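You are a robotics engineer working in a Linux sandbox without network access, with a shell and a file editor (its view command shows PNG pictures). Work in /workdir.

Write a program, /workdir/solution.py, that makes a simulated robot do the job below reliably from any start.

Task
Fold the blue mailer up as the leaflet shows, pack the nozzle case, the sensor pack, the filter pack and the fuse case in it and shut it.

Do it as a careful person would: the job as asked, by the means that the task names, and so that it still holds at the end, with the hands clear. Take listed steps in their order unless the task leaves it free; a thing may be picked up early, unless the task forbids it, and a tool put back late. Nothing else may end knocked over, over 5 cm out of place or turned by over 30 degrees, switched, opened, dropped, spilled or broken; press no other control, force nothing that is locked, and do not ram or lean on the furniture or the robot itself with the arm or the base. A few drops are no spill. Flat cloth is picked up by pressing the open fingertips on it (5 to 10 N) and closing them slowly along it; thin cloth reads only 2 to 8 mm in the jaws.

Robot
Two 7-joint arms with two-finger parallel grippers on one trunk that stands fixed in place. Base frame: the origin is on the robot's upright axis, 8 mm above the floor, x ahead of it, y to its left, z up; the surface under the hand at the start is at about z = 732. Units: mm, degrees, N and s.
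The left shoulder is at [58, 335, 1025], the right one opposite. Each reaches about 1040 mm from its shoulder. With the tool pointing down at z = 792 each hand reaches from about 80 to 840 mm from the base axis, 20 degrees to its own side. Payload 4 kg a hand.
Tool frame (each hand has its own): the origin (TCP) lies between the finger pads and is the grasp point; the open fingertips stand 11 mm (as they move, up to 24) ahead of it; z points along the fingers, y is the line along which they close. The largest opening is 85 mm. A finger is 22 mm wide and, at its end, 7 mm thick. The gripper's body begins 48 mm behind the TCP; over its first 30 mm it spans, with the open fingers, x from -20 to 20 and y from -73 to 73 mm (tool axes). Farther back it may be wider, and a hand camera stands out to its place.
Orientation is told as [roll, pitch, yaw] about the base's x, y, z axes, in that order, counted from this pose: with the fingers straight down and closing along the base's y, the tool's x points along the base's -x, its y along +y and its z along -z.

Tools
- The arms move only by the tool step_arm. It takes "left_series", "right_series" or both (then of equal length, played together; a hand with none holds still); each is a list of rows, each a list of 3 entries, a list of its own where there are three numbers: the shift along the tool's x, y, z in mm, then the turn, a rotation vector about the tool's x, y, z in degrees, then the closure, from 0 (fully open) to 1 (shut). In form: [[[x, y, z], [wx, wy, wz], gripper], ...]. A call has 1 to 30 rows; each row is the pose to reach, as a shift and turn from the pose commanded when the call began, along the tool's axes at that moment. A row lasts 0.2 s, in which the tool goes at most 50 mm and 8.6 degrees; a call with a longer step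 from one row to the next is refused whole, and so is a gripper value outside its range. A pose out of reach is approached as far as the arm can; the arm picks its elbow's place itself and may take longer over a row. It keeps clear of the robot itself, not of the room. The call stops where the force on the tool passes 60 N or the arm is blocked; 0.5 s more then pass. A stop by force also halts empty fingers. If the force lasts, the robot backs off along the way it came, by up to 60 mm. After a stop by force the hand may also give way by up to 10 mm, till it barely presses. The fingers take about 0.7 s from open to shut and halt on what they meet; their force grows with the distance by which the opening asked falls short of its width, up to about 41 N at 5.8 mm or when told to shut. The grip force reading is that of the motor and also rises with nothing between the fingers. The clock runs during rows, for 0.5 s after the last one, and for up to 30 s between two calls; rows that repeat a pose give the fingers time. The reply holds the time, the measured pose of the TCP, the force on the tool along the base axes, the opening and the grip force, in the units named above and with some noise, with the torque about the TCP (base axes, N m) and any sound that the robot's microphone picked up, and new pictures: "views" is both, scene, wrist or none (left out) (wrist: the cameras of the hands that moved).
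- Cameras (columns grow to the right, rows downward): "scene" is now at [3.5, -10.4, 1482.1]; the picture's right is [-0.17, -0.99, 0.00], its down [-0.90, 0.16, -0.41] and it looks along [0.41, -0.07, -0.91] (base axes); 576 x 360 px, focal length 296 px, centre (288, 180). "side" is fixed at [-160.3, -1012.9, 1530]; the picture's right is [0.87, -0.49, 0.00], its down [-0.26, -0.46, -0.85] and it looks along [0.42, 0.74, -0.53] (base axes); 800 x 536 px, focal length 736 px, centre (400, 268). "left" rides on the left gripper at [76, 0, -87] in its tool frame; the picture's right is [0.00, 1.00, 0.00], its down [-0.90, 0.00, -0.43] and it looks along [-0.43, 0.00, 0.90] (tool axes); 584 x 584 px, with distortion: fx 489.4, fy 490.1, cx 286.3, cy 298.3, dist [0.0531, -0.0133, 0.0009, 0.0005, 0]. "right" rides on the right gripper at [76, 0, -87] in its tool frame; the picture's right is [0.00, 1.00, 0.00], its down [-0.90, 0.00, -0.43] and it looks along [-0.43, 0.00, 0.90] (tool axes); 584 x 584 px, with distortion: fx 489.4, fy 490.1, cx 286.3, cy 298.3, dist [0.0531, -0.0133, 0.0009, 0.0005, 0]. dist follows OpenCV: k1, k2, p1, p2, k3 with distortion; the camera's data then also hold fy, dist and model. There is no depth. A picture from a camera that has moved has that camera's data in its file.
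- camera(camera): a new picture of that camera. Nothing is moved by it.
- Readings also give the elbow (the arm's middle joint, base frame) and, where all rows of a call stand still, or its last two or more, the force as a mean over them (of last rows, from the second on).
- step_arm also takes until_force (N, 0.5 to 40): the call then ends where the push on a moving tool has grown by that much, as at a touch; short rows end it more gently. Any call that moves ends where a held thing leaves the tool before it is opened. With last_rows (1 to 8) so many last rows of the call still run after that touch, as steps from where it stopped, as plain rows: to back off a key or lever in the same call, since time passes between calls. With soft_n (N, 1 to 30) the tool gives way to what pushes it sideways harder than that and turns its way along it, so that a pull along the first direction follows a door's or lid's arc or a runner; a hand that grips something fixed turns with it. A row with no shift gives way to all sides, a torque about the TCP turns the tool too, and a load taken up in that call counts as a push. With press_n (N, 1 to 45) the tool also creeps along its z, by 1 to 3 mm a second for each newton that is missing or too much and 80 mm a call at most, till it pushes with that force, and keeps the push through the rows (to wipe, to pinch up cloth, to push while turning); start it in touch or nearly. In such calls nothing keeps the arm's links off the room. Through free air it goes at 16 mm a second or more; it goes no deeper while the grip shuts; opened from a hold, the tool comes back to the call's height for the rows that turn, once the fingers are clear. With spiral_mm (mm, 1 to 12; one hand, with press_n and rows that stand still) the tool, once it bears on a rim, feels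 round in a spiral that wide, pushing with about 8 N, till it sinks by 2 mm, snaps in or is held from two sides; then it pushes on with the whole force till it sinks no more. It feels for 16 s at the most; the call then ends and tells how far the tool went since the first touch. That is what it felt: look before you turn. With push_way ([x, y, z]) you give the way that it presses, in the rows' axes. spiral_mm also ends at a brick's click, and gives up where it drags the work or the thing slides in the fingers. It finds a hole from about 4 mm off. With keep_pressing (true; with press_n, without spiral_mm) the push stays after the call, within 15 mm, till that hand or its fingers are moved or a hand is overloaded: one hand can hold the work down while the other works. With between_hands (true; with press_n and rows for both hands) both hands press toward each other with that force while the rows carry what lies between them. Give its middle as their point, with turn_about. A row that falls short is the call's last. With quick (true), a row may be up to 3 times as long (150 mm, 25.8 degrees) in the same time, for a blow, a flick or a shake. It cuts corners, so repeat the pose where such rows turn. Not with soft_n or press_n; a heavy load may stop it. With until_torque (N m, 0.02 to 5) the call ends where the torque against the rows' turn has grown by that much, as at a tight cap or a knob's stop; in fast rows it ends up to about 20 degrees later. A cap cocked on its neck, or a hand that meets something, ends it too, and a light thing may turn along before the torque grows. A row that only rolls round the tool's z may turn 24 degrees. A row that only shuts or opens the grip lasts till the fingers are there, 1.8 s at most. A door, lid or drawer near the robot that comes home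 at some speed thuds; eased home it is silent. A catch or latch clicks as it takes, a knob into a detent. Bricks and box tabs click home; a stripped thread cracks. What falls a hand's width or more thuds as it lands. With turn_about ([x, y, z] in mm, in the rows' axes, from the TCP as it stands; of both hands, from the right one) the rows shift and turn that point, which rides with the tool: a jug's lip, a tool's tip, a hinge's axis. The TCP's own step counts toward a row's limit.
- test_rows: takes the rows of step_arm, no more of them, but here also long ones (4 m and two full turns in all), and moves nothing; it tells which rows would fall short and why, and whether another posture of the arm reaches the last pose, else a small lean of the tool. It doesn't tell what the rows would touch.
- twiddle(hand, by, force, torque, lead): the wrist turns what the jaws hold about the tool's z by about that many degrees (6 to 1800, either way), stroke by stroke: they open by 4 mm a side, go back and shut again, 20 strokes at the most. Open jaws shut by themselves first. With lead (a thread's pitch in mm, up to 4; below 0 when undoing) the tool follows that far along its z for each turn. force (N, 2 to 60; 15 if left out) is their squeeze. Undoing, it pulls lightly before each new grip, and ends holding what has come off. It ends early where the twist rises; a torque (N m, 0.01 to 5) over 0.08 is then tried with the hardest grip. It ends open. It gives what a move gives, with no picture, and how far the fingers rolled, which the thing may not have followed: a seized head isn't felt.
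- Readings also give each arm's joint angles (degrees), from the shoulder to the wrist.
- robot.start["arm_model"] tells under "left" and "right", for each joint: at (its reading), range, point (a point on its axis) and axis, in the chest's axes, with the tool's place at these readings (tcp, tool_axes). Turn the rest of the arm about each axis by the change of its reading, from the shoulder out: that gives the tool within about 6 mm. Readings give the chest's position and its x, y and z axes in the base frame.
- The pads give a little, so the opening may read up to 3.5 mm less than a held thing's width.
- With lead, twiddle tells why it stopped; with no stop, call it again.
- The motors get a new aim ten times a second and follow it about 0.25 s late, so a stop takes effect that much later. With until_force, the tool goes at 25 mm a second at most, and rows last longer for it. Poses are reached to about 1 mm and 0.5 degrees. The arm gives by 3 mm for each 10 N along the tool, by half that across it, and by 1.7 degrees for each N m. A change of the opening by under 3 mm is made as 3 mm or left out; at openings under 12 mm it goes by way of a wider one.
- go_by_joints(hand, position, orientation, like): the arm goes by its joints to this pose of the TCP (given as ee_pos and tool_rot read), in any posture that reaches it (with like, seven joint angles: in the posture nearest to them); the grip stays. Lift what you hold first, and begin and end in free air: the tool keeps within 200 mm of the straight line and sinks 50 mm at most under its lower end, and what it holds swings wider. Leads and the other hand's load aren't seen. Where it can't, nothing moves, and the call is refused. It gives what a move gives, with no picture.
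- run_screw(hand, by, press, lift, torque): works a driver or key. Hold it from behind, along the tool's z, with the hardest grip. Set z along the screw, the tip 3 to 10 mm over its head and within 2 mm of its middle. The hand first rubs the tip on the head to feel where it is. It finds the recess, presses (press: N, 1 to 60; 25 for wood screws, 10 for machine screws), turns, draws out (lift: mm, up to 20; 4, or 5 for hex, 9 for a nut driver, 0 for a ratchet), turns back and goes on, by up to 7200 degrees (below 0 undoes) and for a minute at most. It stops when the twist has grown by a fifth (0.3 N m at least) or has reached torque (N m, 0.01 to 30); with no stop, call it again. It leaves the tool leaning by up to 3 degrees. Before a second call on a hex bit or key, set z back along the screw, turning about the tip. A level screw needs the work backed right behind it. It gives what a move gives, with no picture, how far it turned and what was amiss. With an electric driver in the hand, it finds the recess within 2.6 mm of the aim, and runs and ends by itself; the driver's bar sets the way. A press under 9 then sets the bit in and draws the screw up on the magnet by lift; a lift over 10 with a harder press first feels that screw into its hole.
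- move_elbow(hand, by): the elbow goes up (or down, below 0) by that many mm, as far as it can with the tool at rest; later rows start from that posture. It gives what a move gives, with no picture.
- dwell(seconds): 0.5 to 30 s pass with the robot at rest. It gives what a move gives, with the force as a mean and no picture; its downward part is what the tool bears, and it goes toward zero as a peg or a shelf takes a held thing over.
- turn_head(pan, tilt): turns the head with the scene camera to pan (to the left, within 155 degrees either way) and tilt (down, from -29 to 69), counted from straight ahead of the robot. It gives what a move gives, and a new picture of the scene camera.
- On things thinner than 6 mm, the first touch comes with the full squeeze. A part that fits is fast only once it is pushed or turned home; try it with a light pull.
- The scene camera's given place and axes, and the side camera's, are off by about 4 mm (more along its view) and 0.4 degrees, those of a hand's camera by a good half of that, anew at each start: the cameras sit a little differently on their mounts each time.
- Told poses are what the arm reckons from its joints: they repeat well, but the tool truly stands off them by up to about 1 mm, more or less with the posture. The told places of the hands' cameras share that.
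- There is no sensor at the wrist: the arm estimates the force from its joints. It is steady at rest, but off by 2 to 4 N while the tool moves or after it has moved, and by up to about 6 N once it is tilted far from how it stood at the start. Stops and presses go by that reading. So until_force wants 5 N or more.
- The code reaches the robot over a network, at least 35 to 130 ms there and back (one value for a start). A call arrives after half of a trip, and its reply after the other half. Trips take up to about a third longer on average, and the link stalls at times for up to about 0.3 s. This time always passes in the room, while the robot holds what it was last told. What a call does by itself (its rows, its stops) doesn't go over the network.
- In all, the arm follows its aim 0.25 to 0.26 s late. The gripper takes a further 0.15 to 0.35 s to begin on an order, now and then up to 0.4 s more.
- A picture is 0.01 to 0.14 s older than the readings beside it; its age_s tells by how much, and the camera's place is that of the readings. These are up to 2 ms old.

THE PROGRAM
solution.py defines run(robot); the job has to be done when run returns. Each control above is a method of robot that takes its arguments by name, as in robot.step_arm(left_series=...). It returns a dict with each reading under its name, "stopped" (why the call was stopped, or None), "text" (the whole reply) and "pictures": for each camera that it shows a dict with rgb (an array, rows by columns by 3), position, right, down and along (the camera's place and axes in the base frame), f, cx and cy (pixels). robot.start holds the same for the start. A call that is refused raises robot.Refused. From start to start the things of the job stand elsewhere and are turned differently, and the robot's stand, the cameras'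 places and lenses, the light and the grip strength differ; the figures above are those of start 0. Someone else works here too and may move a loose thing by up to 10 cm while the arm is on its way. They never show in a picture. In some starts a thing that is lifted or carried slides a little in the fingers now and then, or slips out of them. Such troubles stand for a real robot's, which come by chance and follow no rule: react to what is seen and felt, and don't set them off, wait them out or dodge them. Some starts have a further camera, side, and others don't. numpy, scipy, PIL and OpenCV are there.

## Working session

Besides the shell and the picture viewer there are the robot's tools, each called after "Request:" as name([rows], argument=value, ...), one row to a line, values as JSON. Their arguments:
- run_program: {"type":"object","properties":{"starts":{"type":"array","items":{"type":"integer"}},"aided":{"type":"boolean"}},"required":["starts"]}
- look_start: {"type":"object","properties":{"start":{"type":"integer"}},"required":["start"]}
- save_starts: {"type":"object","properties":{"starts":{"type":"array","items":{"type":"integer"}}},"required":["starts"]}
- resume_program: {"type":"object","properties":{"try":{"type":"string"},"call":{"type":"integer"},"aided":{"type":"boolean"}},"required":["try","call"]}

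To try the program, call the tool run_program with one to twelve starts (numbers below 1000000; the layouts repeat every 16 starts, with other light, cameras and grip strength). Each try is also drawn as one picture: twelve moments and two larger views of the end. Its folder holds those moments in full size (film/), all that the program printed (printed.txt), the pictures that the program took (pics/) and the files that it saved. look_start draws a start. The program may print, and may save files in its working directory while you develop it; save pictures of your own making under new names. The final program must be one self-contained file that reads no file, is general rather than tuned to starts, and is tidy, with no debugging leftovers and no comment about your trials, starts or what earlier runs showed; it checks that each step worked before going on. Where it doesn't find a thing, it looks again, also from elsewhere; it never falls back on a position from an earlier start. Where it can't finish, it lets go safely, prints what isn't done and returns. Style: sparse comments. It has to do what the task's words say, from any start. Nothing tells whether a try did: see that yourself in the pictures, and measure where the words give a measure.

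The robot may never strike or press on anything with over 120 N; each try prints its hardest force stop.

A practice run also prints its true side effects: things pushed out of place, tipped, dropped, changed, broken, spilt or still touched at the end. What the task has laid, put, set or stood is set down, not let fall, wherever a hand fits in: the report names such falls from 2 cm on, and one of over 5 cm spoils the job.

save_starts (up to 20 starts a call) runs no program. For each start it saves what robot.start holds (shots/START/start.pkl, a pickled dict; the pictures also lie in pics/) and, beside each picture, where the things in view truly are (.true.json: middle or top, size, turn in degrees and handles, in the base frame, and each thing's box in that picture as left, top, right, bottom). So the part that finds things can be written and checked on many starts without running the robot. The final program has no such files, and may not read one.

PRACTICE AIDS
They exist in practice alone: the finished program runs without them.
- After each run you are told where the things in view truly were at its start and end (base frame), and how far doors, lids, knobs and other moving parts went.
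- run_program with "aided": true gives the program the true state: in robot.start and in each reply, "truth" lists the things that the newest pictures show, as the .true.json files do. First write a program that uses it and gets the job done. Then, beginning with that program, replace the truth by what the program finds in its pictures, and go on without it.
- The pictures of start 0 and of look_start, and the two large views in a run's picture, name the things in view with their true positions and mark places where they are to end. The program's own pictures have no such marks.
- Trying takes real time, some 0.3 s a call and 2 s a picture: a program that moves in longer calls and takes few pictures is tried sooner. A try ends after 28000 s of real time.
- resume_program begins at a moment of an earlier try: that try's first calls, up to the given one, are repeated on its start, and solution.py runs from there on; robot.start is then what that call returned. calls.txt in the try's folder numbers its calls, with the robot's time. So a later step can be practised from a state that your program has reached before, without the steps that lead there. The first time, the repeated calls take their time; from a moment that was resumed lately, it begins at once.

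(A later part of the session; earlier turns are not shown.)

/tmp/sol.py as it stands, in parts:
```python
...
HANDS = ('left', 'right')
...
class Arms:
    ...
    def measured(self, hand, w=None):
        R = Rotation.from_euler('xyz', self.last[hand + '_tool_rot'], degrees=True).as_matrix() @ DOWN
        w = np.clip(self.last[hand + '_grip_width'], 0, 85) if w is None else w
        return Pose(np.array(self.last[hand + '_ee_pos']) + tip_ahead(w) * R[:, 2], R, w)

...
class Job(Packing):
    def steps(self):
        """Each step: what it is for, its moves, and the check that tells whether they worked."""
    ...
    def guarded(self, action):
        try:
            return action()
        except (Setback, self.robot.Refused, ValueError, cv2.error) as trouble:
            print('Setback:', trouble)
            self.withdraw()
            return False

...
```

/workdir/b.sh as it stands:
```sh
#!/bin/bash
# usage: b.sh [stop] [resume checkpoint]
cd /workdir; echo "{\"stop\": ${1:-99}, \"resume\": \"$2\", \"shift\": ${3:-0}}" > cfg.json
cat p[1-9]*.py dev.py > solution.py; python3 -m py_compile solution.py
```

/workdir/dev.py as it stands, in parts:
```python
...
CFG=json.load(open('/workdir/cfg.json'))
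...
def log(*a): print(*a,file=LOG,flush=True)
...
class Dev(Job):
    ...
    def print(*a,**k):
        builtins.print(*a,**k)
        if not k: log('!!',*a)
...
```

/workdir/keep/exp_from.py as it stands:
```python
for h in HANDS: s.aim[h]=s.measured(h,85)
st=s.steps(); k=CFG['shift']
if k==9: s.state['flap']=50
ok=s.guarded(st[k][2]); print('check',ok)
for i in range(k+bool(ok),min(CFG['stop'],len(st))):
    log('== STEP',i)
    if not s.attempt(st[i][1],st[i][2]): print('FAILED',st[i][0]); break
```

```bash
cd /workdir && python3 - <<'E'
L=[l.split() for l in open('runs/123_start294/calls.txt')]
for i in range(290,len(L)):
    if [l[3] for l in L[i-2:i+1]]==['camera']*3: print(L[i][0],L[i][1],end=' | ')
E
cp keep/exp_from.py exp.py; ./b.sh 7 runs/124_start294/cp6.pkl 6; cat p1_arms.py
```

```text
305 491.4 | 313 503.6 | 343 559.7 | 351 572.0 | 380 627.6 | 388 640.1 | 413 692.9 | 421 705.2 | 449 767.3 | 457 779.5 | 482 834.6 | 491 849.2 | 499 861.1 | 527 925.3 | 535 937.3 | 560 992.8 | 568 1005.1 | 596 1067.8 | """Folds the blue mailer, packs the four spares in it and shuts it."""
import itertools
import re
from contextlib import suppress
from functools import partial

import cv2
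import numpy as np
from scipy import ndimage, optimize
from scipy.spatial import cKDTree
from scipy.spatial.transform import Rotation

HANDS = ('left', 'right')
OTHER = {'left': 'right', 'right': 'left'}
SIDE = {'left': -1, 'right': 1}
X, Y, Z = np.eye(3)
DOWN = np.diag([-1., 1., -1.])
LOWEST_BEARING = {'left': -215, 'right': -145}
SHOULDER = np.array([58., 335.])


class Setback(Exception):
    """A step did not go as planned."""


def vec(*a):
    return np.array(a, float)


def cosd(a):
    return np.cos(np.radians(a))


def sind(a):
    return np.sin(np.radians(a))


def wrapped(a, period=360):
    return (a + period / 2) % period - period / 2


def turn(axis, degrees=1):
    return cv2.Rodrigues(np.radians(degrees) * np.asarray(axis, float))[0]


def grip_axes(camera_bearing, lean_x=0, lean_y=0):
    """Fingers down, the camera at the given bearing, then the wrist leant towards +x and +y."""
    return turn(X, -lean_y) @ turn(Y, lean_x) @ turn(Z, camera_bearing - 180) @ DOWN


def stretch(hand, points):
    return np.linalg.norm(np.asarray(points)[..., :2] - SHOULDER * (1, -SIDE[hand]), axis=-1)


def tip_ahead(width):
    return np.sqrt(57.5 ** 2 - (width / 2 - 5.7) ** 2) - 33.2


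class Pose:
    """A hand: the point between its fingertips, its axes and its opening."""

    def __init__(self, tip, R, w):
        self.tip, self.R, self.w = np.array(tip, float), R, float(w)

    @property
    def tcp(self):
        return self.tip - tip_ahead(self.w) * self.R[:, 2]

    def moved(self, shift):
        return Pose(self.tip + shift, self.R, self.w)

    def raised(self, dz):
        return self.moved(Z * dz)

    def opened(self, w):
        return Pose(self.tip, self.R, w)

    def turned(self, point, axis, degrees):
        T = turn(axis, degrees)
        return Pose(point + T @ (self.tip - point), T @ self.R, self.w)

    def angles(self, hand):
        """The lean as a level rotation vector, and the camera's bearing within the wrist's range."""
        z = self.R[:, 2]
        lean = np.cross(-Z, z)
        lean *= np.degrees(np.arccos(np.clip(-z[2], -1, 1))) / max(np.linalg.norm(lean), 1e-9)
        x = turn(-lean) @ self.R[:, 0]
        low = LOWEST_BEARING[hand]
        return vec(lean[0], lean[1], (np.degrees(np.arctan2(x[1], x[0])) - low) % 360 + low)

    def towards(self, other, t, hand):
        a = self.angles(hand) * (1 - t) + other.angles(hand) * t
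        return Pose(self.tip + (other.tip - self.tip) * t, turn([a[0], a[1], 0]) @ grip_axes(a[2]),
                    self.w + (other.w - self.w) * t)


class Frame:
    def __init__(self, origin, yaw):
        self.origin, self.yaw, self.R = np.array(origin, float), yaw, turn(Z, yaw)

    def at(self, *point):
        return self.origin + self.R @ vec(*point)

    def local(self, point):
        return self.R.T @ (point - self.origin)

    def put(self, pose):
        return Pose(self.at(*pose.tip), self.R @ pose.R, pose.w)

    def get(self, pose):
        return Pose(self.local(pose.tip), self.R.T @ pose.R, pose.w)

    def towards(self, other, t):
        return Frame(self.origin + (other.origin - self.origin) * t, self.yaw + wrapped(other.yaw - self.yaw) * t)


class Arms:
    """Moves the hands through poses and keeps track of what they were last told."""

    def __init__(self, robot):
        self.robot, self.last, self.clicks, self.carrier = robot, robot.start, 0, None
        self.aim = {hand: self.measured(hand) for hand in HANDS}

    def measured(self, hand, w=None):
        R = Rotation.from_euler('xyz', self.last[hand + '_tool_rot'], degrees=True).as_matrix() @ DOWN
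        w = np.clip(self.last[hand + '_grip_width'], 0, 85) if w is None else w
        return Pose(np.array(self.last[hand + '_ee_pos']) + tip_ahead(w) * R[:, 2], R, w)

    def load(self, hand):
        return self.last[hand + '_wrist_force'][2]

    def wait(self, seconds):
        self.last = self.robot.dwell(seconds=seconds)

    def settle(self, hand):
        """In free air a hand stands where it was told to, which tells its aim after a stop."""
        there = self.measured(hand, self.aim[hand].w)
        if np.linalg.norm(there.tip - self.aim[hand].tip) > 2.5 or np.abs(there.R - self.aim[hand].R).max() > 0.02:
            self.aim[hand] = there

    def row(self, hand, pose):
        aim = self.aim[hand]
        return [(aim.R.T @ (pose.tcp - aim.tcp)).tolist(),
                Rotation.from_matrix(aim.R.T @ pose.R).as_rotvec(degrees=True).tolist(),
                float(np.clip(1 - pose.w / 85, 0, 1))]

    def play(self, paths):
        for i in range(0, len(next(iter(paths.values()))), 30):
            part = {hand: path[i:i + 30] for hand, path in paths.items()}
            self.last = self.robot.step_arm(**{hand + '_series': [self.row(hand, pose) for pose in path]
                                               for hand, path in part.items()})
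            self.clicks += self.last['text'].count('click')
            self.aim.update({hand: path[-1] for hand, path in part.items()})
            stopped = self.last['stopped']
            if stopped or 'short by' in self.last['text']:
                self.aim.update({hand: self.measured(hand, self.aim[hand].w) for hand in (HANDS if stopped else part)})
                # Card that the fingers only pressed on also counts as a held thing.
                let_go = re.search(r'row (\d+).*left the tool', self.last['text'])
                if let_go and not self.carrier:
                    return self.go({hand: path[i + int(let_go[1]):] or path[-1:] for hand, path in paths.items()})
                miss = max(np.linalg.norm(self.aim[hand].tip - path[-1].tip) for hand, path in part.items())
                if stopped or miss > 8:
                    raise Setback(stopped or 'a pose is out of reach')

    def go(self, ways, speed=200):
        """Takes one or both hands through lists of poses, in step with each other."""
        ways = {hand: [self.aim[hand]] + way for hand, way in ways.items()}
        paths = {hand: [] for hand in ways}
        for k in range(1, max(map(len, ways.values()))):
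            legs = {hand: (way[min(k, len(way)) - 1], way[min(k, len(way) - 1)]) for hand, way in ways.items()}
            rows = int(np.ceil(max(max(np.linalg.norm(b.tip - a.tip) / min(36, speed * 0.2),
                                       np.linalg.norm(b.tcp - a.tcp) / 42,
                                       np.linalg.norm(b.angles(hand) - a.angles(hand)) / 7.5, 1)
                                   for hand, (a, b) in legs.items()) - 1e-6))
            for hand, (a, b) in legs.items():
                paths[hand] += [a.towards(b, (i + 1) / rows, hand) for i in range(rows)]
        self.play(paths)
```

Request:
resume_program(try="123_start294", call=343, aided=true)

```text
start 294: the program ran to its end; ended at 1116 s after 307 calls; force stops 1, the hardest at 63 N; side effects: none; picture: runs/125_start294/film.png
truly, at the start (base frame, mm): blue mailer middle [467.0, -77.0, 749.0], turned -80.0 degrees; nozzle case middle [408.0, 214.0, 755.0], turned 73.0 degrees; blue mailer inside top [471.0, -76.0, 750.0], turned -80.0 degrees; sensor pack middle [508.0, 181.0, 756.0], turned 95.0 degrees; filter pack middle [337.0, -460.0, 755.0], turned -88.0 degrees; fuse case middle [543.0, -375.0, 755.0], turned -143.0 degrees; blue mailer left back ear middle [529.0, 56.0, 749.0], turned to 0.0 degrees (shut 90.0, open 0.0); blue mailer left lid wing middle [615.0, 59.0, 749.0], turned to 0.0 degrees (shut 90.0, open 0.0); blue mailer left wall top middle [440.0, 80.0, 749.0], turned to 0.0 degrees (shut 90.0, open 0.0); blue mailer left inner wall middle [434.0, 111.0, 749.0], turned to 0.0 degrees (shut 90.0, open 0.0); blue mailer left outer wall middle [445.0, 48.0, 749.0], turned to -0.0 degrees (shut 90.0, open 0.0); blue mailer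 right inner wall middle [501.0, -264.0, 749.0], turned to 0.0 degrees (shut 90.0, open 0.0); blue mailer right wall top middle [495.0, -233.0, 749.0], turned to 0.0 degrees (shut 90.0, open 0.0); blue mailer right outer wall middle [490.0, -202.0, 749.0], turned to -0.0 degrees (shut 90.0, open 0.0); blue mailer right front ear middle [406.0, -209.0, 749.0], turned to -0.0 degrees (shut 90.0, open 0.0); blue mailer back wall middle [551.0, -62.0, 749.0], turned to -0.0 degrees (shut 90.0, open 0.0)
truly, at the end (base frame, mm): blue mailer middle [447.0, -8.0, 749.0], turned -90.0 degrees; nozzle case middle [400.0, 308.0, 755.0], turned 75.0 degrees; blue mailer inside top [451.0, -8.0, 750.0], turned -90.0 degrees; sensor pack middle [519.0, 319.0, 756.0], turned 94.0 degrees; filter pack middle [337.0, -460.0, 755.0], turned -88.0 degrees; fuse case middle [543.0, -375.0, 755.0], turned -143.0 degrees; blue mailer left lid wing middle [530.0, 101.0, 854.0], turned to 0.0 degrees (shut 90.0, open 0.0); blue mailer right lid wing middle [532.0, -115.0, 854.0], turned to 0.1 degrees (shut 90.0, open 0.0); blue mailer right inner wall middle [448.0, -163.0, 803.0], turned to 66.4 degrees (shut 90.0, open 0.0); blue mailer left wall top middle [446.0, 88.0, 806.0], turned to 91.6 degrees (shut 90.0, open 0.0); blue mailer right wall top middle [448.0, -161.0, 774.0], turned to 1.5 degrees (shut 90.0, open 0.0); blue mailer tuck flap middle [571.0, -7.0, 922.0], turned to 0.9 degrees (shut 90.0, open 0.0); blue mailer left outer wall middle [446.0, 91.0, 778.0], turned to 89.5 degrees (shut 90.0, open 0.0); blue mailer left inner wall middle [447.0, 84.0, 778.0], turned to 87.7 degrees (shut 90.0, open 0.0); blue mailer right front ear middle [417.0, -102.0, 775.0],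 turned to 92.8 degrees (shut 90.0, open 0.0); blue mailer left front ear middle [415.0, 87.0, 775.0], turned to 89.5 degrees (shut 90.0, open 0.0)
truly, parts that move: blue mailer left back ear turns from 90 (shut) to 0 (open) degrees: 0 at the start, -55.5 to 159.3 on the way, 89.5 at the end; blue mailer left lid wing turns from 90 (shut) to 0 (open) degrees: 0 at the start, 0 to 0.1 on the way, 0 at the end; blue mailer left wall top turns from 90 (shut) to 0 (open) degrees: 0 at the start, -0.5 to 99.2 on the way, 91.6 at the end; blue mailer left inner wall turns from 90 (shut) to 0 (open) degrees: 0 at the start, -0.5 to 100.9 on the way, 87.7 at the end; blue mailer left outer wall turns from 90 (shut) to 0 (open) degrees: -0 at the start, -0 to 90.4 on the way, 89.5 at the end; blue mailer right inner wall turns from 90 (shut) to 0 (open) degrees: 0 at the start, -0.5 to 120.4 on the way, 66.4 at the end; blue mailer right wall top turns from 90 (shut) to 0 (open) degrees: 0 at the start, -0.7 to 11.3 on the way, 1.5 at the end; blue mailer right outer wall turns from 90 (shut) to 0 (open) degrees: -0 at the start, -0 to 81.4 on the way, 23.9 at the end
check False
Setback: stopped in row 4 (right hand): the force on the tool passed its limit at 63 N (the readings are from after the stop); the commanded pose is now the measured one
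Setback: the fingers find nothing to press on
Setback: the fingers find nothing to press on
Setback: the fingers find nothing to press on
Setback: the fingers find nothing to press on
Setback: the fingers find nothing to press on
Setback: the fingers find nothing to press on
Setback: the fingers find nothing to press on
FAILED lock the right side
```

```bash
cd /workdir; grep -v "joints\|stand_by\|withdraw" runs/125_start294/log.txt | sed -E 's/ (L[a-z]+|lid|flap|back|front)=-?[0-9]+(\/-?[0-9]+)?//g' | cut -c1-170 | head -75
```

```text
  LOOK 292 450.7,-0.6,747.8 -88.9 err 0.4,0.3,-0.2 -0.1 mis 0.003,0.003,0.003 Ro=-4/-0 Rt=35/0 Ri=8/38 Rfe=93/92 Rbe=91/91 0.5s
!! check False
== STEP 6
294 t569 approach:2 |l -94.3,-0.1,102.4 w31.1 F-2,-0,2 M0,0 y-0
296 t572 hold_side:3 |l -95.8,0.6,3.3 w9.2 F-1,-2,-0 M0,0 y-0
297 t573 hold_side:4 |l -95.5,0.9,3.3 w9.2 F-6,-7,29 M0,1 y-0
  LOOK 300 451.4,-0.5,747.8 -88.8 err 0.5,0.5,-0.2 -0.2 mis 0.003,0.034,0.003 Ro=-4/-0 Rt=35/0 Ri=8/38 Rfe=93/92 Rbe=91/91 0.2s
301 t575 lift_side:17 |r 235.2,-1.2,70.4 w0.0 F-2,0,1 M1,1 y-0 Ri=38 Rt=-1
302 t576 feel:2 |r 235.9,-1.3,5.9 w0.0 F-1,0,1 M1,1 y-0 Ri=38 Rt=-1
303 t577 feel:4 |r 235.5,-0.5,-1.0 w0.0 F-0,-1,7 M1,1 y-0 Ri=38 Rt=-1
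304 t582 lift_side:22 |r 183.5,-1.0,56.5 w0.0 F2,0,-0 M1,1 y-0 Rbe=91 Rfe=92 Ri=69 Ro=4 Rt=7
305 t584 lift_side:23 |r 233.9,-0.4,3.0 w0.0 F-1,0,1 M1,1 y-0 Ri=38 Ro=1 Rt=1
306 t586 lift_side:24 |r 188.4,-0.4,26.6 w0.0 F1,1,-1 M1,1 y-0 Ri=48 Ro=7 Rt=3
307 t587 lift_side:25 |r 163.9,-0.3,56.8 w0.0 F1,1,-0 M1,1 y-0 Rbe=91 Rfe=92 Ri=63 Ro=24 Rt=7
308 t590 lift_side:26 |r 109.7,1.1,80.3 w0.0 F1,0,-0 M1,1 y-0 Rbe=91 Rfe=92 Ri=67 Ro=59 Rt=8
309 t592 lift_side:27 |r 73.4,0.9,69.8 w0.0 F-1,0,2 M1,1 y-0 Rbe=91 Rfe=92 Ri=82 Ro=81 Rt=11
310 t595 lift_side:28 |r 62.6,0.6,69.0 w0.0 F-0,-1,2 M1,1 y-0 Rbe=91 Rfe=92 Ri=92 Ro=75 Rt=10
311 t597 lift_side:29 |r 84.7,0.9,61.9 w58.9 F2,-1,8 M1,1 y-0 Rbe=92 Rfe=92 Ri=109 Ro=54 Rt=11
312 t598 roll_side:3 |r 87.7,1.2,57.6 w50.0 F18,-5,41 M1,1 y-0 Rbe=98 Rfe=94 Ri=109 Ro=54 Rt=11
    >> 313 stopped in row 4 (right hand): the force on the tool passed its limit at 63 N (the readings are from after the stop); the commanded pose is now the measured on
313 t599 roll_side:4 |r 92.2,1.5,55.2 w44.8 F0,-3,6 M1,1 y-0 Rbe=88 Rfe=93 Ri=111 Ro=51 Rt=10
!! Setback: stopped in row 4 (right hand): the force on the tool passed its limit at 63 N (the readings are from after the stop); the commanded pose is now the measured o
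  LOOK 320 453.0,-4.3,747.8 -88.5 err 0.7,-0.1,-0.2 -0.5 mis 0.006,0.004,0.012 Ro=36/40 Rt=60/2 Ri=3/60 Rfe=93/92 Rbe=91/88 0.5s
322 t623 approach:2 |l -94.5,-0.2,102.2 w30.1 F-3,-2,0 M1,-0 y-0
324 t625 hold_side:3 |l -95.3,-0.6,3.4 w9.2 F-2,-3,2 M1,-0 y-0 Ri=60
325 t626 hold_side:4 |l -94.8,-0.0,3.4 w9.2 F-8,-6,31 M1,1 y-0 Ri=60
  LOOK 328 453.7,-4.6,747.8 -88.5 err 0.4,0.3,-0.2 -0.5 mis 0.008,0.035,0.013 Ro=36/40 Rt=60/2 Ri=3/60 Rfe=93/92 Rbe=91/88 0.2s
329 t629 lift_side:17 |r 235.1,-0.9,68.6 w0.0 F-2,1,1 M0,0 y-0 Ri=60 Rt=2
330 t630 feel:2 |r 235.0,0.4,4.9 w0.0 F-1,0,0 M0,0 y-0 Ri=60 Ro=40 Rt=2
331 t631 feel:4 |r 234.8,-0.2,-1.0 w0.0 F-1,-3,11 M0,0 y-0 Ri=60 Ro=40 Rt=2
332 t636 lift_side:22 |r 183.5,0.2,56.0 w0.0 F-0,-0,-0 M0,0 y-0 Rbe=88 Rfe=92 Ri=60 Ro=40 Rt=2
333 t638 lift_side:23 |r 233.5,-0.2,1.6 w0.0 F-2,1,1 M0,0 y-0 Ri=60 Ro=40 Rt=2
334 t641 lift_side:24 |r 187.1,-0.7,25.4 w0.0 F-1,0,0 M0,0 y-0 Ri=60 Ro=40 Rt=2
335 t642 lift_side:25 |r 163.2,-0.9,55.4 w0.0 F-0,0,-0 M0,0 y-0 Rbe=88 Rfe=92 Ri=60 Ro=40 Rt=2
336 t644 lift_side:26 |r 109.8,-0.7,79.3 w0.0 F-1,1,0 M0,0 y-0 Rbe=88 Rfe=92 Ri=68 Ro=63 Rt=2
337 t646 lift_side:27 |r 73.9,-0.6,69.8 w0.0 F0,-0,1 M0,0 y-0 Rbe=88 Rfe=92 Ri=94 Ro=73 Rt=6
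338 t649 lift_side:28 |r 62.3,-1.4,69.5 w0.0 F-2,-1,1 M0,0 y-0 Rbe=88 Rfe=92 Ri=60 Ro=41 Rt=1
339 t652 lift_side:29 |r 82.6,-0.3,59.9 w59.2 F-2,2,1 M0,0 y-0 Rbe=88 Rfe=92 Ri=63 Ro=36 Rt=1
340 t653 roll_side:3 |r 76.8,-0.5,39.5 w46.4 F-0,3,2 M1,0 y-0 Rbe=88 Rfe=92 Ri=89 Ro=26 Rt=4
341 t655 roll_side:4 |r 88.4,-1.0,18.0 w31.1 F-1,1,-0 M1,0 y-0 Rbe=88 Rfe=92 Ri=60 Ro=31 Rt=1
342 t658 wait |l -94.5,0.3,2.4 w9.2 F-7,-7,27 |r 88.4,-0.6,18.3 w31.1 F-1,1,-0 M1,0 y-0 Rbe=88 Rfe=92 Ri=60 Ro=31 Rt=1
343 t660 roll_side:7 |r 96.0,-0.8,16.1 w12.4 F-2,-0,-0 M1,0 y-0 Rbe=91 Rfe=93 Ri=60 Ro=31 Rt=1
344 t662 roll_side:10 |r 95.9,-0.7,7.1 w12.4 F-1,-1,1 M1,0 y-0 Rbe=91 Rfe=93 Ri=60 Ro=30 Rt=1
345 t663 roll_side:10 |r 95.6,0.2,4.4 w8.8 F0,-2,10 M1,0 y-0 Rbe=93 Rfe=94 Ri=60 Ro=26 Rt=1
346 t666 roll_side:12 |r 91.8,-0.2,79.7 w0.0 F0,-0,-1 M1,0 y-0 Rbe=91 Rfe=93 Ri=60 Rt=1
347 t667 press:2 |r 92.2,-1.2,65.9 w0.0 F-1,1,1 M1,0 y-0 Rbe=91 Rfe=93 Ri=60 Ro=30 Rt=1
348 t668 press:6 |r 92.1,-0.5,50.2 w0.0 F-1,0,1 M1,0 y-0 Rbe=91 Rfe=93 Ri=60 Ro=30 Rt=1
349 t669 press:6 |r 92.1,-1.2,44.0 w0.0 F-1,-1,1 M1,0 y-0 Rbe=91 Rfe=93 Ri=60 Ro=30 Rt=1
350 t670 press:6 |r 90.8,-0.2,42.8 w0.0 F-1,-2,8 M1,0 y-0 Rbe=92 Rfe=94 Ri=60 Ro=30 Rt=1
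351 t670 press:6 |r 89.2,0.3,41.8 w0.0 F-1,-4,18 M1,0 y-0 Rbe=94 Rfe=96 Ri=60 Ro=30 Rt=1
!! Setback: the fingers find nothing to press on
  LOOK 358 454.7,-7.5,747.8 -88.5 err 0.5,0.3,-0.2 -0.5 mis 0.008,0.004,0.014 Ro=29/30 Ri=61/60 Rfe=93/93 Rbe=91/91 0.3s
360 t694 approach:2 |l -94.5,-0.4,102.1 w29.5 F-3,-2,1 M1,0 y-0
362 t696 hold_side:3 |l -94.6,0.4,6.3 w9.2 F-3,-2,6 M2,0 y-0
363 t697 hold_side:4 |l -94.1,0.5,6.2 w9.2 F-7,-7,35 M2,0 y-0
  LOOK 366 455.1,-8.9,747.8 -88.4 err 0.1,-0.1,-0.2 -0.6 mis 0.013,0.030,0.016 Ro=29/30 Ri=61/60 Rfe=93/93 Rbe=91/91 0.2s
367 t699 lift_side:17 |r 235.0,-0.7,68.1 w0.0 F-2,1,-1 M0,-0 y-1 Ri=60 Rt=1
368 t700 feel:2 |r 234.4,-0.7,4.5 w0.0 F-1,-0,0 M0,-0 y-1 Ri=60 Ro=31 Rt=1
369 t701 feel:4 |r 234.2,-0.3,-0.8 w0.0 F-0,-3,12 M0,-0 y-1 Ri=60 Ro=31 Rt=1
370 t706 lift_side:22 |r 182.7,-1.0,55.2 w0.0 F-1,0,-0 M0,1 y-1 Rbe=91 Rfe=93 Ri=60 Ro=31 Rt=1
371 t708 lift_side:23 |r 233.4,-0.0,1.4 w0.0 F-2,-0,-0 M0,1 y-1 Ri=60 Ro=31 Rt=1
372 t711 lift_side:24 |r 186.9,-0.3,25.1 w0.0 F-0,1,-1 M0,1 y-1 Ri=60 Ro=31 Rt=1
373 t712 lift_side:25 |r 163.4,-0.7,56.2 w0.0 F-1,1,-1 M0,1 y-1 Rbe=91 Rfe=93 Ri=60 Ro=31 Rt=1
374 t714 lift_side:26 |r 109.2,-0.5,79.8 w0.0 F0,0,-0 M0,1 y-1 Rbe=91 Rfe=93 Ri=67 Ro=63 Rt=2
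375 t716 lift_side:27 |r 74.8,-0.6,70.2 w0.0 F0,-1,0 M0,1 y-1 Rbe=91 Rfe=93 Ri=94 Ro=72 Rt=6
376 t719 lift_side:28 |r 62.5,-0.8,69.2 w0.0 F0,-1,-1 M0,1 y-1 Rbe=91 Rfe=93 Ri=60 Ro=41 Rt=1
377 t722 lift_side:29 |r 82.5,-0.4,59.5 w59.2 F-0,1,2 M0,1 y-1 Rbe=91 Rfe=93 Ri=65 Ro=35 Rt=2
378 t723 roll_side:3 |r 77.2,-0.0,40.0 w46.1 F-0,3,2 M0,1 y-1 Rbe=91 Rfe=93 Ri=90 Ro=26 Rt=5
379 t725 roll_side:4 |r 88.7,-0.0,18.9 w32.4 F-1,1,2 M0,1 y-1 Rbe=91 Rfe=93 Ri=104 Ro=20 Rt=6
380 t727 wait |l -95.1,1.1,4.3 w9.2 F-7,-5,32 |r 88.6,-0.1,19.0 w32.4 F-1,1,1 M0,1 y-1 Rbe=91 Rfe=93 Ri=104 Ro=20 Rt=6
381 t729 roll_side:7 |r 96.2,-0.1,16.9 w12.4 F-2,1,2 M1,-0 y-1 Rbe=91 Rfe=93 Ri=106 Ro=19 Rt=7
382 t731 roll_side:10 |r 96.5,-0.3,6.7 w12.4 F-0,2,3 M1,-0 y-1 Rbe=91 Rfe=93 Ri=116 Ro=11 Rt=7
383 t733 roll_side:10 |r 95.0,-0.3,3.9 w9.5 F0,-0,11 M1,-0 y-1 Rbe=93 Rfe=93 Ri=120 Ro=10 Rt=7
384 t736 roll_side:12 |r 92.3,-1.2,79.7 w0.0 F-1,1,-1 M1,-0 y-1 Rbe=91 Rfe=93 Ri=66 Ro=24
385 t737 press:2 |r 92.2,0.0,65.5 w0.0 F-0,1,1 M1,-0 y-1 Rbe=91 Rfe=93 Ri=66 Ro=24 Rt=1
```

```bash
cd /workdir; cat > exp.py <<'E'
for h in HANDS: s.aim[h]=s.measured(h,85)
st=s.steps(); k=CFG['shift']
ok=s.guarded(st[k][2])
for _ in range(1):
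    s.guarded(st[k][1]); ok=s.guarded(st[k][2]); print('check',ok)
    if ok: break
E
cp exp.py keep/exp_once.py; ./b.sh 7 runs/124_start294/cp6.pkl 6; grep -n "class Crease" -A32 p2_model.py; sed -n 1,60p p2_model.py
```

```text
107:class Crease:
108-    """A hinge through point; its panel runs along out when flat and folds towards up."""
109-
110-    def __init__(self, point, out, up=Z):
111-        self.point, self.out, self.up = np.array(point, float), out, up
112-
113-    def along(self, angle):
114-        return cosd(angle) * self.out + sind(angle) * self.up
115-
116-    def behind(self, angle):
117-        return self.along(angle - 90)
118-
119-    def face(self, angle, radius):
120-        return self.point + radius * self.along(angle) + 1.3 * self.behind(angle)
121-
122-    def finger(self, corner, slope):
123-        """Shut fingers that rise at slope from their leading corner, with the camera behind them."""
124-        x, z = self.behind(slope), -self.along(slope)
125-        return Pose(corner + 11 * x, np.array([x, np.cross(z, x), z]).T, 0)


# The mailer's frame: origin under the middle of its base, x along its length, y towards the lid.
CARD = 2.8
PACKS = {'nozzle case': (62, 36, 16), 'sensor pack': (72, 28, 17), 'filter pack': (56, 36, 16),
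         'fuse case': (54, 42, 16)}
PACK_HUES = {'nozzle case': (22, 8), 'sensor pack': (49, 8), 'filter pack': (140, 25), 'fuse case': (0, 10)}
LABEL_MARGIN = 6.5
BOX_MIDDLE = (-4, 4)
# Where each pack is set down in the box, and whether it is gripped by its ends.
SPOTS = {'nozzle case': ((41, 4), False), 'sensor pack': ((-42, 4), False), 'filter pack': ((-4, 26), True),
         'fuse case': ((-4, -17), True)}


def both_halves(points):
    return points + [(-x, y) for x, y in points]


def blank_panels():
    """Each panel's parent, a point on its crease, the way it runs from there and its flat outline."""
    panels = {
        'base': (None, (0, 0), Y, both_halves([(98, -56.5), (98, 56.5)])),
        'front': ('base', (0, -56.5), -Y, both_halves([(95, -113.5), (95, -56.5)])),
        'back': ('base', (0, 56.5), Y, both_halves([(95, 56.5), (95, 113.5)])),
        'lid': ('back', (0, 113.5), Y, both_halves([(87, 113.5), (87, 222.8)])),
        'flap': ('lid', (0, 222.8), Y, both_halves([(83, 222.8), (83, 257), (77, 268), (66, 274)])),
    }
    for hand, side in SIDE.items():
        for part, parent, outline in (
                ('outer', 'base', [(98, -58.5), (155.6, -58.5), (155.6, 58.5), (98, 58.5)]),
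                ('top', hand + ' outer', [(155.6, -54.5), (162.2, -54.5), (162.2, 54.5), (155.6, 54.5)]),
                ('inner', hand + ' top', [(162.2, -54.5), (217.8, -51), (217.8, 51), (162.2, 54.5)]),
                ('front ear', 'front', [(95, -112.5), (123, -110.5), (148, -95), (148, -59), (95, -59)]),
                ('back ear', 'back', [(95, 112.5), (123, 110.5), (148, 95), (148, 59), (95, 59)]),
                ('wing', 'lid', [(87, 116), (94, 116.5), (103, 121), (113, 129.5), (123, 142.5), (135.2, 163.5),
                                 (135.2, 200), (87, 217.5)])):
            panels[f'{hand} {part}'] = (parent, (outline[0][0] * side, 0), X * side,
                                        [(x * side, y) for x, y in outline])
    return panels


PANELS = blank_panels()
EARS = [name for name in PANELS if 'ear' in name]
CORNERS = {name: np.array([(x, y, z) for x, y in panel[3] for z in (0, CARD)]) for name, panel in PANELS.items()}


def mailer_frame(state):
    return Frame([state['x'], state['y'], state['z']], state['yaw'])


def over_base(state, place, margin=0):
    return (np.abs(mailer_frame(state).local(place.origin)[:2]) < vec(98, 56.5) + margin).all()


def panel_corners(state):
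    """The corners of every panel in the base frame, for the mailer's place and crease angles."""
    frame = mailer_frame(state)
    placed = {None: (frame.R, frame.origin)}
    for name, (parent, crease, out, _) in PANELS.items():
        R, origin = placed[parent]
```

Request:
resume_program(try="123_start294", call=380, aided=true)

```text
start 294: the program ran to its end; ended at 695 s after 37 calls; force stops 0; side effects: none; picture: runs/126_start294/film.png
truly, at the start (base frame, mm): blue mailer middle [467.0, -77.0, 749.0], turned -80.0 degrees; nozzle case middle [408.0, 214.0, 755.0], turned 73.0 degrees; blue mailer inside top [471.0, -76.0, 750.0], turned -80.0 degrees; sensor pack middle [508.0, 181.0, 756.0], turned 95.0 degrees; filter pack middle [337.0, -460.0, 755.0], turned -88.0 degrees; fuse case middle [543.0, -375.0, 755.0], turned -143.0 degrees; blue mailer left back ear middle [529.0, 56.0, 749.0], turned to 0.0 degrees (shut 90.0, open 0.0); blue mailer left lid wing middle [615.0, 59.0, 749.0], turned to 0.0 degrees (shut 90.0, open 0.0); blue mailer left wall top middle [440.0, 80.0, 749.0], turned to 0.0 degrees (shut 90.0, open 0.0); blue mailer left inner wall middle [434.0, 111.0, 749.0], turned to 0.0 degrees (shut 90.0, open 0.0); blue mailer left outer wall middle [445.0, 48.0, 749.0], turned to -0.0 degrees (shut 90.0, open 0.0); blue mailer right inner wall middle [501.0, -264.0, 749.0], turned to 0.0 degrees (shut 90.0, open 0.0); blue mailer right wall top middle [495.0, -233.0, 749.0], turned to 0.0 degrees (shut 90.0, open 0.0); blue mailer right outer wall middle [490.0, -202.0, 749.0], turned to -0.0 degrees (shut 90.0, open 0.0); blue mailer right front ear middle [406.0, -209.0, 749.0], turned to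 -0.0 degrees (shut 90.0, open 0.0); blue mailer back wall middle [551.0, -62.0, 749.0], turned to -0.0 degrees (shut 90.0, open 0.0)
truly, at the end (base frame, mm): blue mailer middle [454.0, -9.0, 749.0], turned -88.0 degrees; nozzle case middle [400.0, 308.0, 755.0], turned 75.0 degrees; blue mailer inside top [458.0, -9.0, 750.0], turned -88.0 degrees; sensor pack middle [519.0, 319.0, 756.0], turned 94.0 degrees; filter pack middle [337.0, -460.0, 755.0], turned -88.0 degrees; fuse case middle [543.0, -375.0, 755.0], turned -143.0 degrees; blue mailer left lid wing middle [540.0, 101.0, 853.0], turned to 0.1 degrees (shut 90.0, open 0.0); blue mailer right lid wing middle [546.0, -114.0, 853.0], turned to 0.1 degrees (shut 90.0, open 0.0); blue mailer right inner wall middle [457.0, -114.0, 804.0], turned to 77.7 degrees (shut 90.0, open 0.0); blue mailer right wall top middle [458.0, -142.0, 797.0], turned to 43.1 degrees (shut 90.0, open 0.0); blue mailer left wall top middle [452.0, 86.0, 806.0], turned to 91.7 degrees (shut 90.0, open 0.0); blue mailer right outer wall middle [458.0, -125.0, 771.0], turned to 51.8 degrees (shut 90.0, open 0.0); blue mailer left outer wall middle [451.0, 89.0, 778.0], turned to 89.5 degrees (shut 90.0, open 0.0); blue mailer right front ear middle [426.0, -104.0, 776.0], turned to 92.8 degrees (shut 90.0, open 0.0); blue mailer left inner wall middle [452.0, 82.0, 778.0], turned to 87.6 degrees (shut 90.0, open 0.0); blue mailer tuck flap middle [586.0, -5.0, 919.0], turned to 1.0 degrees (shut 90.0, open 0.0)
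truly, parts that move: blue mailer left back ear turns from 90 (shut) to 0 (open) degrees: 0 at the start, 0 to 89.7 on the way, 89.5 at the end; blue mailer left lid wing turns from 90 (shut) to 0 (open) degrees: 0 at the start, 0 to 0.1 on the way, 0.1 at the end; blue mailer left wall top turns from 90 (shut) to 0 (open) degrees: 0 at the start, 0 to 92.9 on the way, 91.7 at the end; blue mailer left inner wall turns from 90 (shut) to 0 (open) degrees: 0 at the start, 0 to 88.7 on the way, 87.6 at the end; blue mailer left outer wall turns from 90 (shut) to 0 (open) degrees: -0 at the start, -0 to 90.2 on the way, 89.5 at the end; blue mailer right inner wall turns from 90 (shut) to 0 (open) degrees: 0 at the start, 0 to 138.6 on the way, 77.7 at the end; blue mailer right wall top turns from 90 (shut) to 0 (open) degrees: 0 at the start, -0.7 to 86.6 on the way, 43.1 at the end; blue mailer right outer wall turns from 90 (shut) to 0 (open) degrees: -0 at the start, -0 to 90.6 on the way, 51.8 at the end
check False
```

```bash
cd /workdir && cat > l7.sh <<'E'
#!/bin/bash
# usage: l7.sh run from count [other side's letter]
grep -v "joints\|stand_by\|withdraw" runs/$1*/log.txt | sed -E "s/ (${4:-L}[a-z]+|lid|flap)=-?[0-9]+(\/-?[0-9]+)?//g; s/ M-?[0-9]+,-?[0-9]+ y-?[0-9]+//" | cut -c1-170 | tail -n +${2:-1} | head -${3:-50}
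E
chmod +x l7.sh; ./l7.sh 126
```

```text
  LOOK 292 452.8,-3.5,747.8 -88.6 err 0.5,0.2,-0.2 -0.4 mis 0.002,0.007,0.001 front=93/89 back=88/88 Ro=51/52 Rt=48/31 Ri=64/78 Rfe=93/93 Rbe=91/91 0.5s
294 t638 approach:2 |l -95.0,-0.4,102.5 w28.8 F-2,-1,1 back=88 front=91
296 t640 hold_side:3 |l -95.1,-1.2,4.0 w9.2 F-1,-1,2 back=88 front=91
297 t641 hold_side:4 |l -94.5,-0.3,4.0 w9.2 F-6,-6,30 back=88 front=91
  LOOK 300 453.3,-4.4,747.8 -88.5 err -0.4,-0.2,-0.2 -0.5 mis 0.003,0.033,0.002 front=94/91 back=87/88 Ro=51/52 Rt=48/31 Ri=64/78 Rfe=93/93 Rbe=91/91 0.2s
301 t644 gather_side:15 |r 191.2,-0.6,13.3 w0.0 F-2,0,1 back=88 front=91 Ri=78 Ro=51 Rt=31
302 t647 gather_side:16 |r 107.1,-0.3,53.8 w0.0 F-0,-0,0 Rbe=91 Rfe=93 Ri=78 Ro=89 Rt=31
303 t649 gather_side:17 |r 96.1,0.9,59.3 w0.0 F4,-3,20 Rbe=92 Rfe=93 Ri=77 Ro=90 Rt=86
304 t653 wait |l -95.3,-0.2,3.2 w9.2 F-6,-4,28 |r 96.1,0.9,59.2 w0.0 F4,-3,20 Rbe=92 Rfe=93 Ri=76 Ro=90 Rt=87
305 t656 gather_side:19 |r 142.5,-0.3,27.9 w0.0 F-3,1,1 Rbe=90 Rfe=92 Ri=73 Ro=52 Rt=46
306 t660 gather_side:20 |r 124.4,-0.2,45.3 w41.2 F1,-0,12 Rbe=92 Rfe=93 Ri=73 Ro=52 Rt=48
307 t662 gather_side:21 |r 81.2,-0.2,56.0 w54.7 F0,1,-0 Rbe=91 Rfe=93 Ri=73 Ro=82 Rt=46
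308 t663 roll_side:3 |r 79.0,-0.0,38.9 w46.1 F1,1,2 Rbe=91 Rfe=93 Ri=76 Ro=88 Rt=47
309 t665 roll_side:4 |r 90.4,0.0,18.2 w30.8 F-1,-1,2 Rbe=91 Rfe=93 Ri=100 Ro=90 Rt=60
310 t667 wait |l -95.4,0.2,2.6 w9.2 F-5,-4,24 |r 90.3,-0.2,17.9 w30.8 F-0,-0,2 Rbe=91 Rfe=93 Ri=100 Ro=90 Rt=60
311 t669 roll_side:7 |r 98.3,-0.2,16.6 w14.8 F1,-2,2 Rbe=90 Rfe=90 Ri=114 Ro=90 Rt=65
312 t671 roll_side:10 |r 98.1,1.0,10.3 w14.8 F3,0,10 Rbe=90 Rfe=90 Ri=114 Ro=90 Rt=65
313 t673 roll_side:10 |r 98.0,1.2,9.6 w14.4 F5,-3,22 Rbe=90 Rfe=90 Ri=114 Ro=90 Rt=66
314 t677 roll_side:12 |r 92.4,-1.4,78.2 w0.0 F-1,2,-1 Rbe=89 Rfe=89 Ri=75 Ro=52 Rt=44
315 t678 press:2 |r 93.8,-0.3,65.7 w0.0 F-1,0,-0 Rbe=89 Rfe=89 Ri=75 Ro=52 Rt=44
316 t680 press:6 |r 93.1,0.5,58.3 w0.0 F1,-3,17 Rbe=90 Rfe=90 Ri=76 Ro=52 Rt=45
317 t680 press:6 |r 92.8,0.5,58.1 w0.0 F2,-5,24 Rbe=92 Rfe=91 Ri=78 Ro=53 Rt=43
318 t683 wait |l -95.3,0.4,2.6 w9.2 F-5,-3,24 |r 92.1,0.7,58.0 w0.0 F0,-5,24 Rbe=96 Rfe=95 Ri=78 Ro=53 Rt=43
319 t684 roll_side:15 |r 93.9,0.2,121.7 w0.0 F-2,-0,-0 back=89 front=91 Ri=78 Rt=43
320 t687 fold_side:13 |l -95.0,0.3,93.0 w30.1 F-2,-1,-0 Rbe=91 Ri=78 Rt=43
  LOOK 325 454.1,-8.7,747.8 -88.0 err 0.3,-0.1,-0.2 0.0 mis 0.003,0.005,0.004 front=93/91 back=89/89 Ro=51/52 Rt=39/43 Ri=90/78 Rfe=93/93 Rbe=91/91 0.5s
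!! check False
```

```bash
cd /workdir && ls runs | grep -E "^0(39|40|41)"; tail -32 runs/040*/solution.py | cut -c1-220; cat clash.py | cut -c1-200; sed -n 60,106p p2_model.py; sed -n 126,200p p2_model.py
```

```text
039_start10
040_start10
041_start26
041_start42
041_start58
041_start74
        s.go(speed=25,**{hand:[I(270,42,99.5)]}); s.rp('270',hand)
        s.go(speed=25,**{hand:[I(270,42,99.5).opened(5)]*3}); s.rp('pinch',hand)
        s.go(speed=100,**{hand:[I(270,42,99.5).opened(40)]*3+[I(270,42,99.5).opened(40).moved(Z*90)]}); s.rp('off',hand)
    def hold_ears(s,side):
        hand='right' if side>0 else 'left'
        p=Pose([97*side,0,14],grip_axes(-90),40)
        s.go(**{hand:[p.moved(Z*100),p]})
        q=Pose([95*side,0,14],p.R,0)
        s.go(**{hand:[q.opened(20),q.opened(10),q,q,q]}); s.rep('ears',hand)
        s.go(speed=25,**{hand:q.moved(-Z*8)}); s.rep('wipe',hand)
        s.go(**{hand:[q.moved(-Z*8)]*6},press_n=35,keep_pressing=True); s.A.sync(hand); s.rep('press',hand)
def run(robot):
    s=Job2(robot); hand='left'; side=-1
    s.go(speed=30,**{hand:[s.at(hand).opened(0).moved(vec(0,0,-8))]}); s.rp('190',hand); s.wait(1); s.rp('190',hand)
    def I(a,r=42,out=100,lean=0):
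        c=np.array([np.interp(a,[165,270],[96,91.4]),np.interp(a,[165,270],[60,59])])+r*np.array([cosd(a),sind(a)])+1.3*np.array([sind(a),-cosd(a)])
        return jaws(side,c,lean,(out-c[0])/cosd(lean),10)
    s.go(speed=100,**{hand:jaws(side,(72,60),0,0,10)}); s.rp('turned',hand)
    s.go(speed=40,**{hand:[I(180,25,108)]*2}); s.rp('open',hand)
    s.go(speed=60,**{hand:[I(195,30,104,8),I(210,35,101,6)]}); s.rp('210',hand)
    s.go(speed=40,**{hand:[I(225,40,100,4),I(240,42,100,2)]}); s.rp('240',hand)
    s.go(speed=25,**{hand:[I(255,42,99.5),I(270,42,99.5).opened(5)]}); s.go(**{hand:[I(270,42,99.5).opened(5)]*3}); s.rp('pinch',hand)
    q=s.at('right').opened(30)
    s.go(right=[q.moved(Z*14)]*3+[q.moved(Z*130)]); s.A.sync('right'); s.rp('free',hand); print(allang(s,'front wall','back wall','left front ear','left back ear'))
    R=grip_axes(-90,0,0); R=turn(X,50)@turn(Y,25)@R
    t=Pose(vec(-91,-43,70),R,0)
    s.go(right=[t.moved(vec(60,-40,60)),t.moved(Z*8)]); s.rp('above','right')
    for d in (3,8,13,18,23):
        s.go(speed=25,right=[t.moved(-Z*d)]*2); s.rp('d%d'%d,hand); rep(s.A,s.F,'   ',['right'])
    s.go(right=[t.moved(Z*8),t.moved(vec(60,-40,60))]);
    p=I(270,42,99.5).opened(30)
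    s.go(speed=50,**{hand:[p]*3+[p.moved(Z*90)]}); s.rp('off',hand)
# dev: clearance between gripper poses and mailer panels
exec(open('lib.py').read()); exec(open('fold.py').read()); exec(open('model.py').read())
def panel_pts(name,step=3):
    o=np.array(PANELS[name][3],float); lo,hi=o.min(0),o.max(0)
    g=np.array([(x,y) for x in np.arange(lo[0],hi[0]+.1,step) for y in np.arange(lo[1],hi[1]+.1,step)])
    g=g[[cv2.pointPolygonTest(o.astype(np.float32),(float(x),float(y)),False)>=0 for x,y in g]]
    e=np.vstack([np.linspace(a,b,int(np.linalg.norm(b-a)/2)+2) for a,b in zip(o,np.roll(o,-1,0))])
    g=np.vstack([g,e]); return np.c_[g,np.full(len(g),1.3)]
PP={n:panel_pts(n) for n in PANELS}
def boxes(w):
    h=w/2; d=24-tip_ahead(w); k=60+13*w/85
    B={}
    for sg in (1,-1):
        for n,(x,y0,y1,s0,s1) in dict(pad=(11,h,h+6.5,0,37.5),fol=(7,h+3,h+12.5,6.5,44),el=(14,h+3,h+31,44,60),kn=(19,h*.6+8,(h+31+k)/2,60,75-d/2),kn2=(19,10,k,75-d/2,105-d)).items():
            B[n+'+-'[sg<0]]=([-x,min(sg*y0,sg*y1),s0],[x,max(sg*y0,sg*y1),s1])
    B['palm']=([-19,-30,73-d],[19,30,105-d]); B['body']=([-38,-38,100-d],[38,38,330]); B['box']=([-58,-18,103-d],[-37,18,143-d])
    B['cam']=([38,-18,103-d],[90,18,137-d]); B['vis']=([0,-50,150-d],[80,50,180-d])
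    return B
def clear(p,ang,skip=(),extra=None):
    out=[]
    P={n:folded(n,PP[n],ang) for n in PANELS}
    g=np.array([(x,y,0) for x in range(-400,401,8) for y in range(-300,401,8)],float); P['table']=g
    if extra: P.update(extra)
    for n,pts in P.items():
        if n in skip: continue
        q=(pts-p.tip)@p.R; q[:,2]*=-1
        best=(1e9,'')
        for b,(lo,hi) in boxes(p.w).items():
            d=np.maximum(np.array(lo)-q,q-np.array(hi)); dd=np.linalg.norm(np.maximum(d,0),axis=1)+np.minimum(d.max(1),0)
            best=min(best,(dd.min(),b))
        out.append((best[0],n,best[1]))
    return sorted(out)
def show(tag,p,ang,skip=(),lim=15,extra=None):
    print(tag,np.round(p.tip).tolist(),' '.join('%s/%s:%.0f'%(n,b,d) for d,n,b in clear(p,ang,skip,extra) if d<lim))
def hand_pts(p):
    out=[]
    for lo,hi in boxes(p.w).values():
        out.append(np.array([(x,y,-s) for x in np.linspace(lo[0],hi[0],5) for y in np.linspace(lo[1],hi[1],5) for s in np.linspace(lo[2],hi[2],9)]))
    return p.tip+np.vstack(out)@p.R.T
        R, origin = placed[parent]
        pivot, bent = vec(*crease, CARD / 2), R @ turn((out[1], -out[0], 0), state[name])
        placed[name] = bent, origin + (R - bent) @ pivot
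    return [CORNERS[name] @ placed[name][0].T + placed[name][1] for name in PANELS]


class Pack(Frame):
    """A pack as it lies: the middle of its underside, its yaw, and its length, width and height."""

    def __init__(self, origin, yaw, size):
        super().__init__(origin, yaw)
        self.size = vec(*size)

    def corners(self):
        return np.vstack([rectangle(self, *self.size[:2], z) for z in (0, self.size[2])])


def rectangle(place, length, width, z=0):
    return np.array([place.at(i * length / 2, j * width / 2, z) for i, j in ((1, 1), (1, -1), (-1, -1), (-1, 1))])


def edge_points(solids):
    """Points along the edges and diagonals of solids that are given by their corners."""
    ends = np.array([pair for corners in solids for pair in itertools.combinations(corners, 2)]).reshape(-1, 2, 3)
    return np.linspace(ends[:, 0], ends[:, 1], 30).reshape(-1, 3)


def finger_blocks(w):
    """One finger as blocks, by their low and high corners: across the pad, outwards, and back from the tip."""
    pad = w / 2
    return [((-11, pad, 0), (11, pad + 7, 38)), ((-7, pad, 6), (7, pad + 12.5, 44)),
            ((-14, pad, 44), (14, pad + 31, 60))]


def finger_corners(pose):
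    return [pose.tip + np.array(list(itertools.product(*zip(*block)))) * (1, sign, -1) @ pose.R.T
            for block in finger_blocks(pose.w) for sign in (1, -1)]


def clearance(pose, solids):
    """How far a gripper stays from some solids."""
    points = (edge_points(solids) - pose.tip) @ pose.R * (1, 1, -1)
    points[:, 1] = np.abs(points[:, 1])
    blocks = finger_blocks(pose.w) + [((-19, 0, 60), (19, 60 + 0.15 * pose.w, 105)), ((-58, 0, 95), (90, 40, 330))]
    return min(np.linalg.norm(points - np.clip(points, low, high), axis=1).min(initial=99) for low, high in blocks)
```

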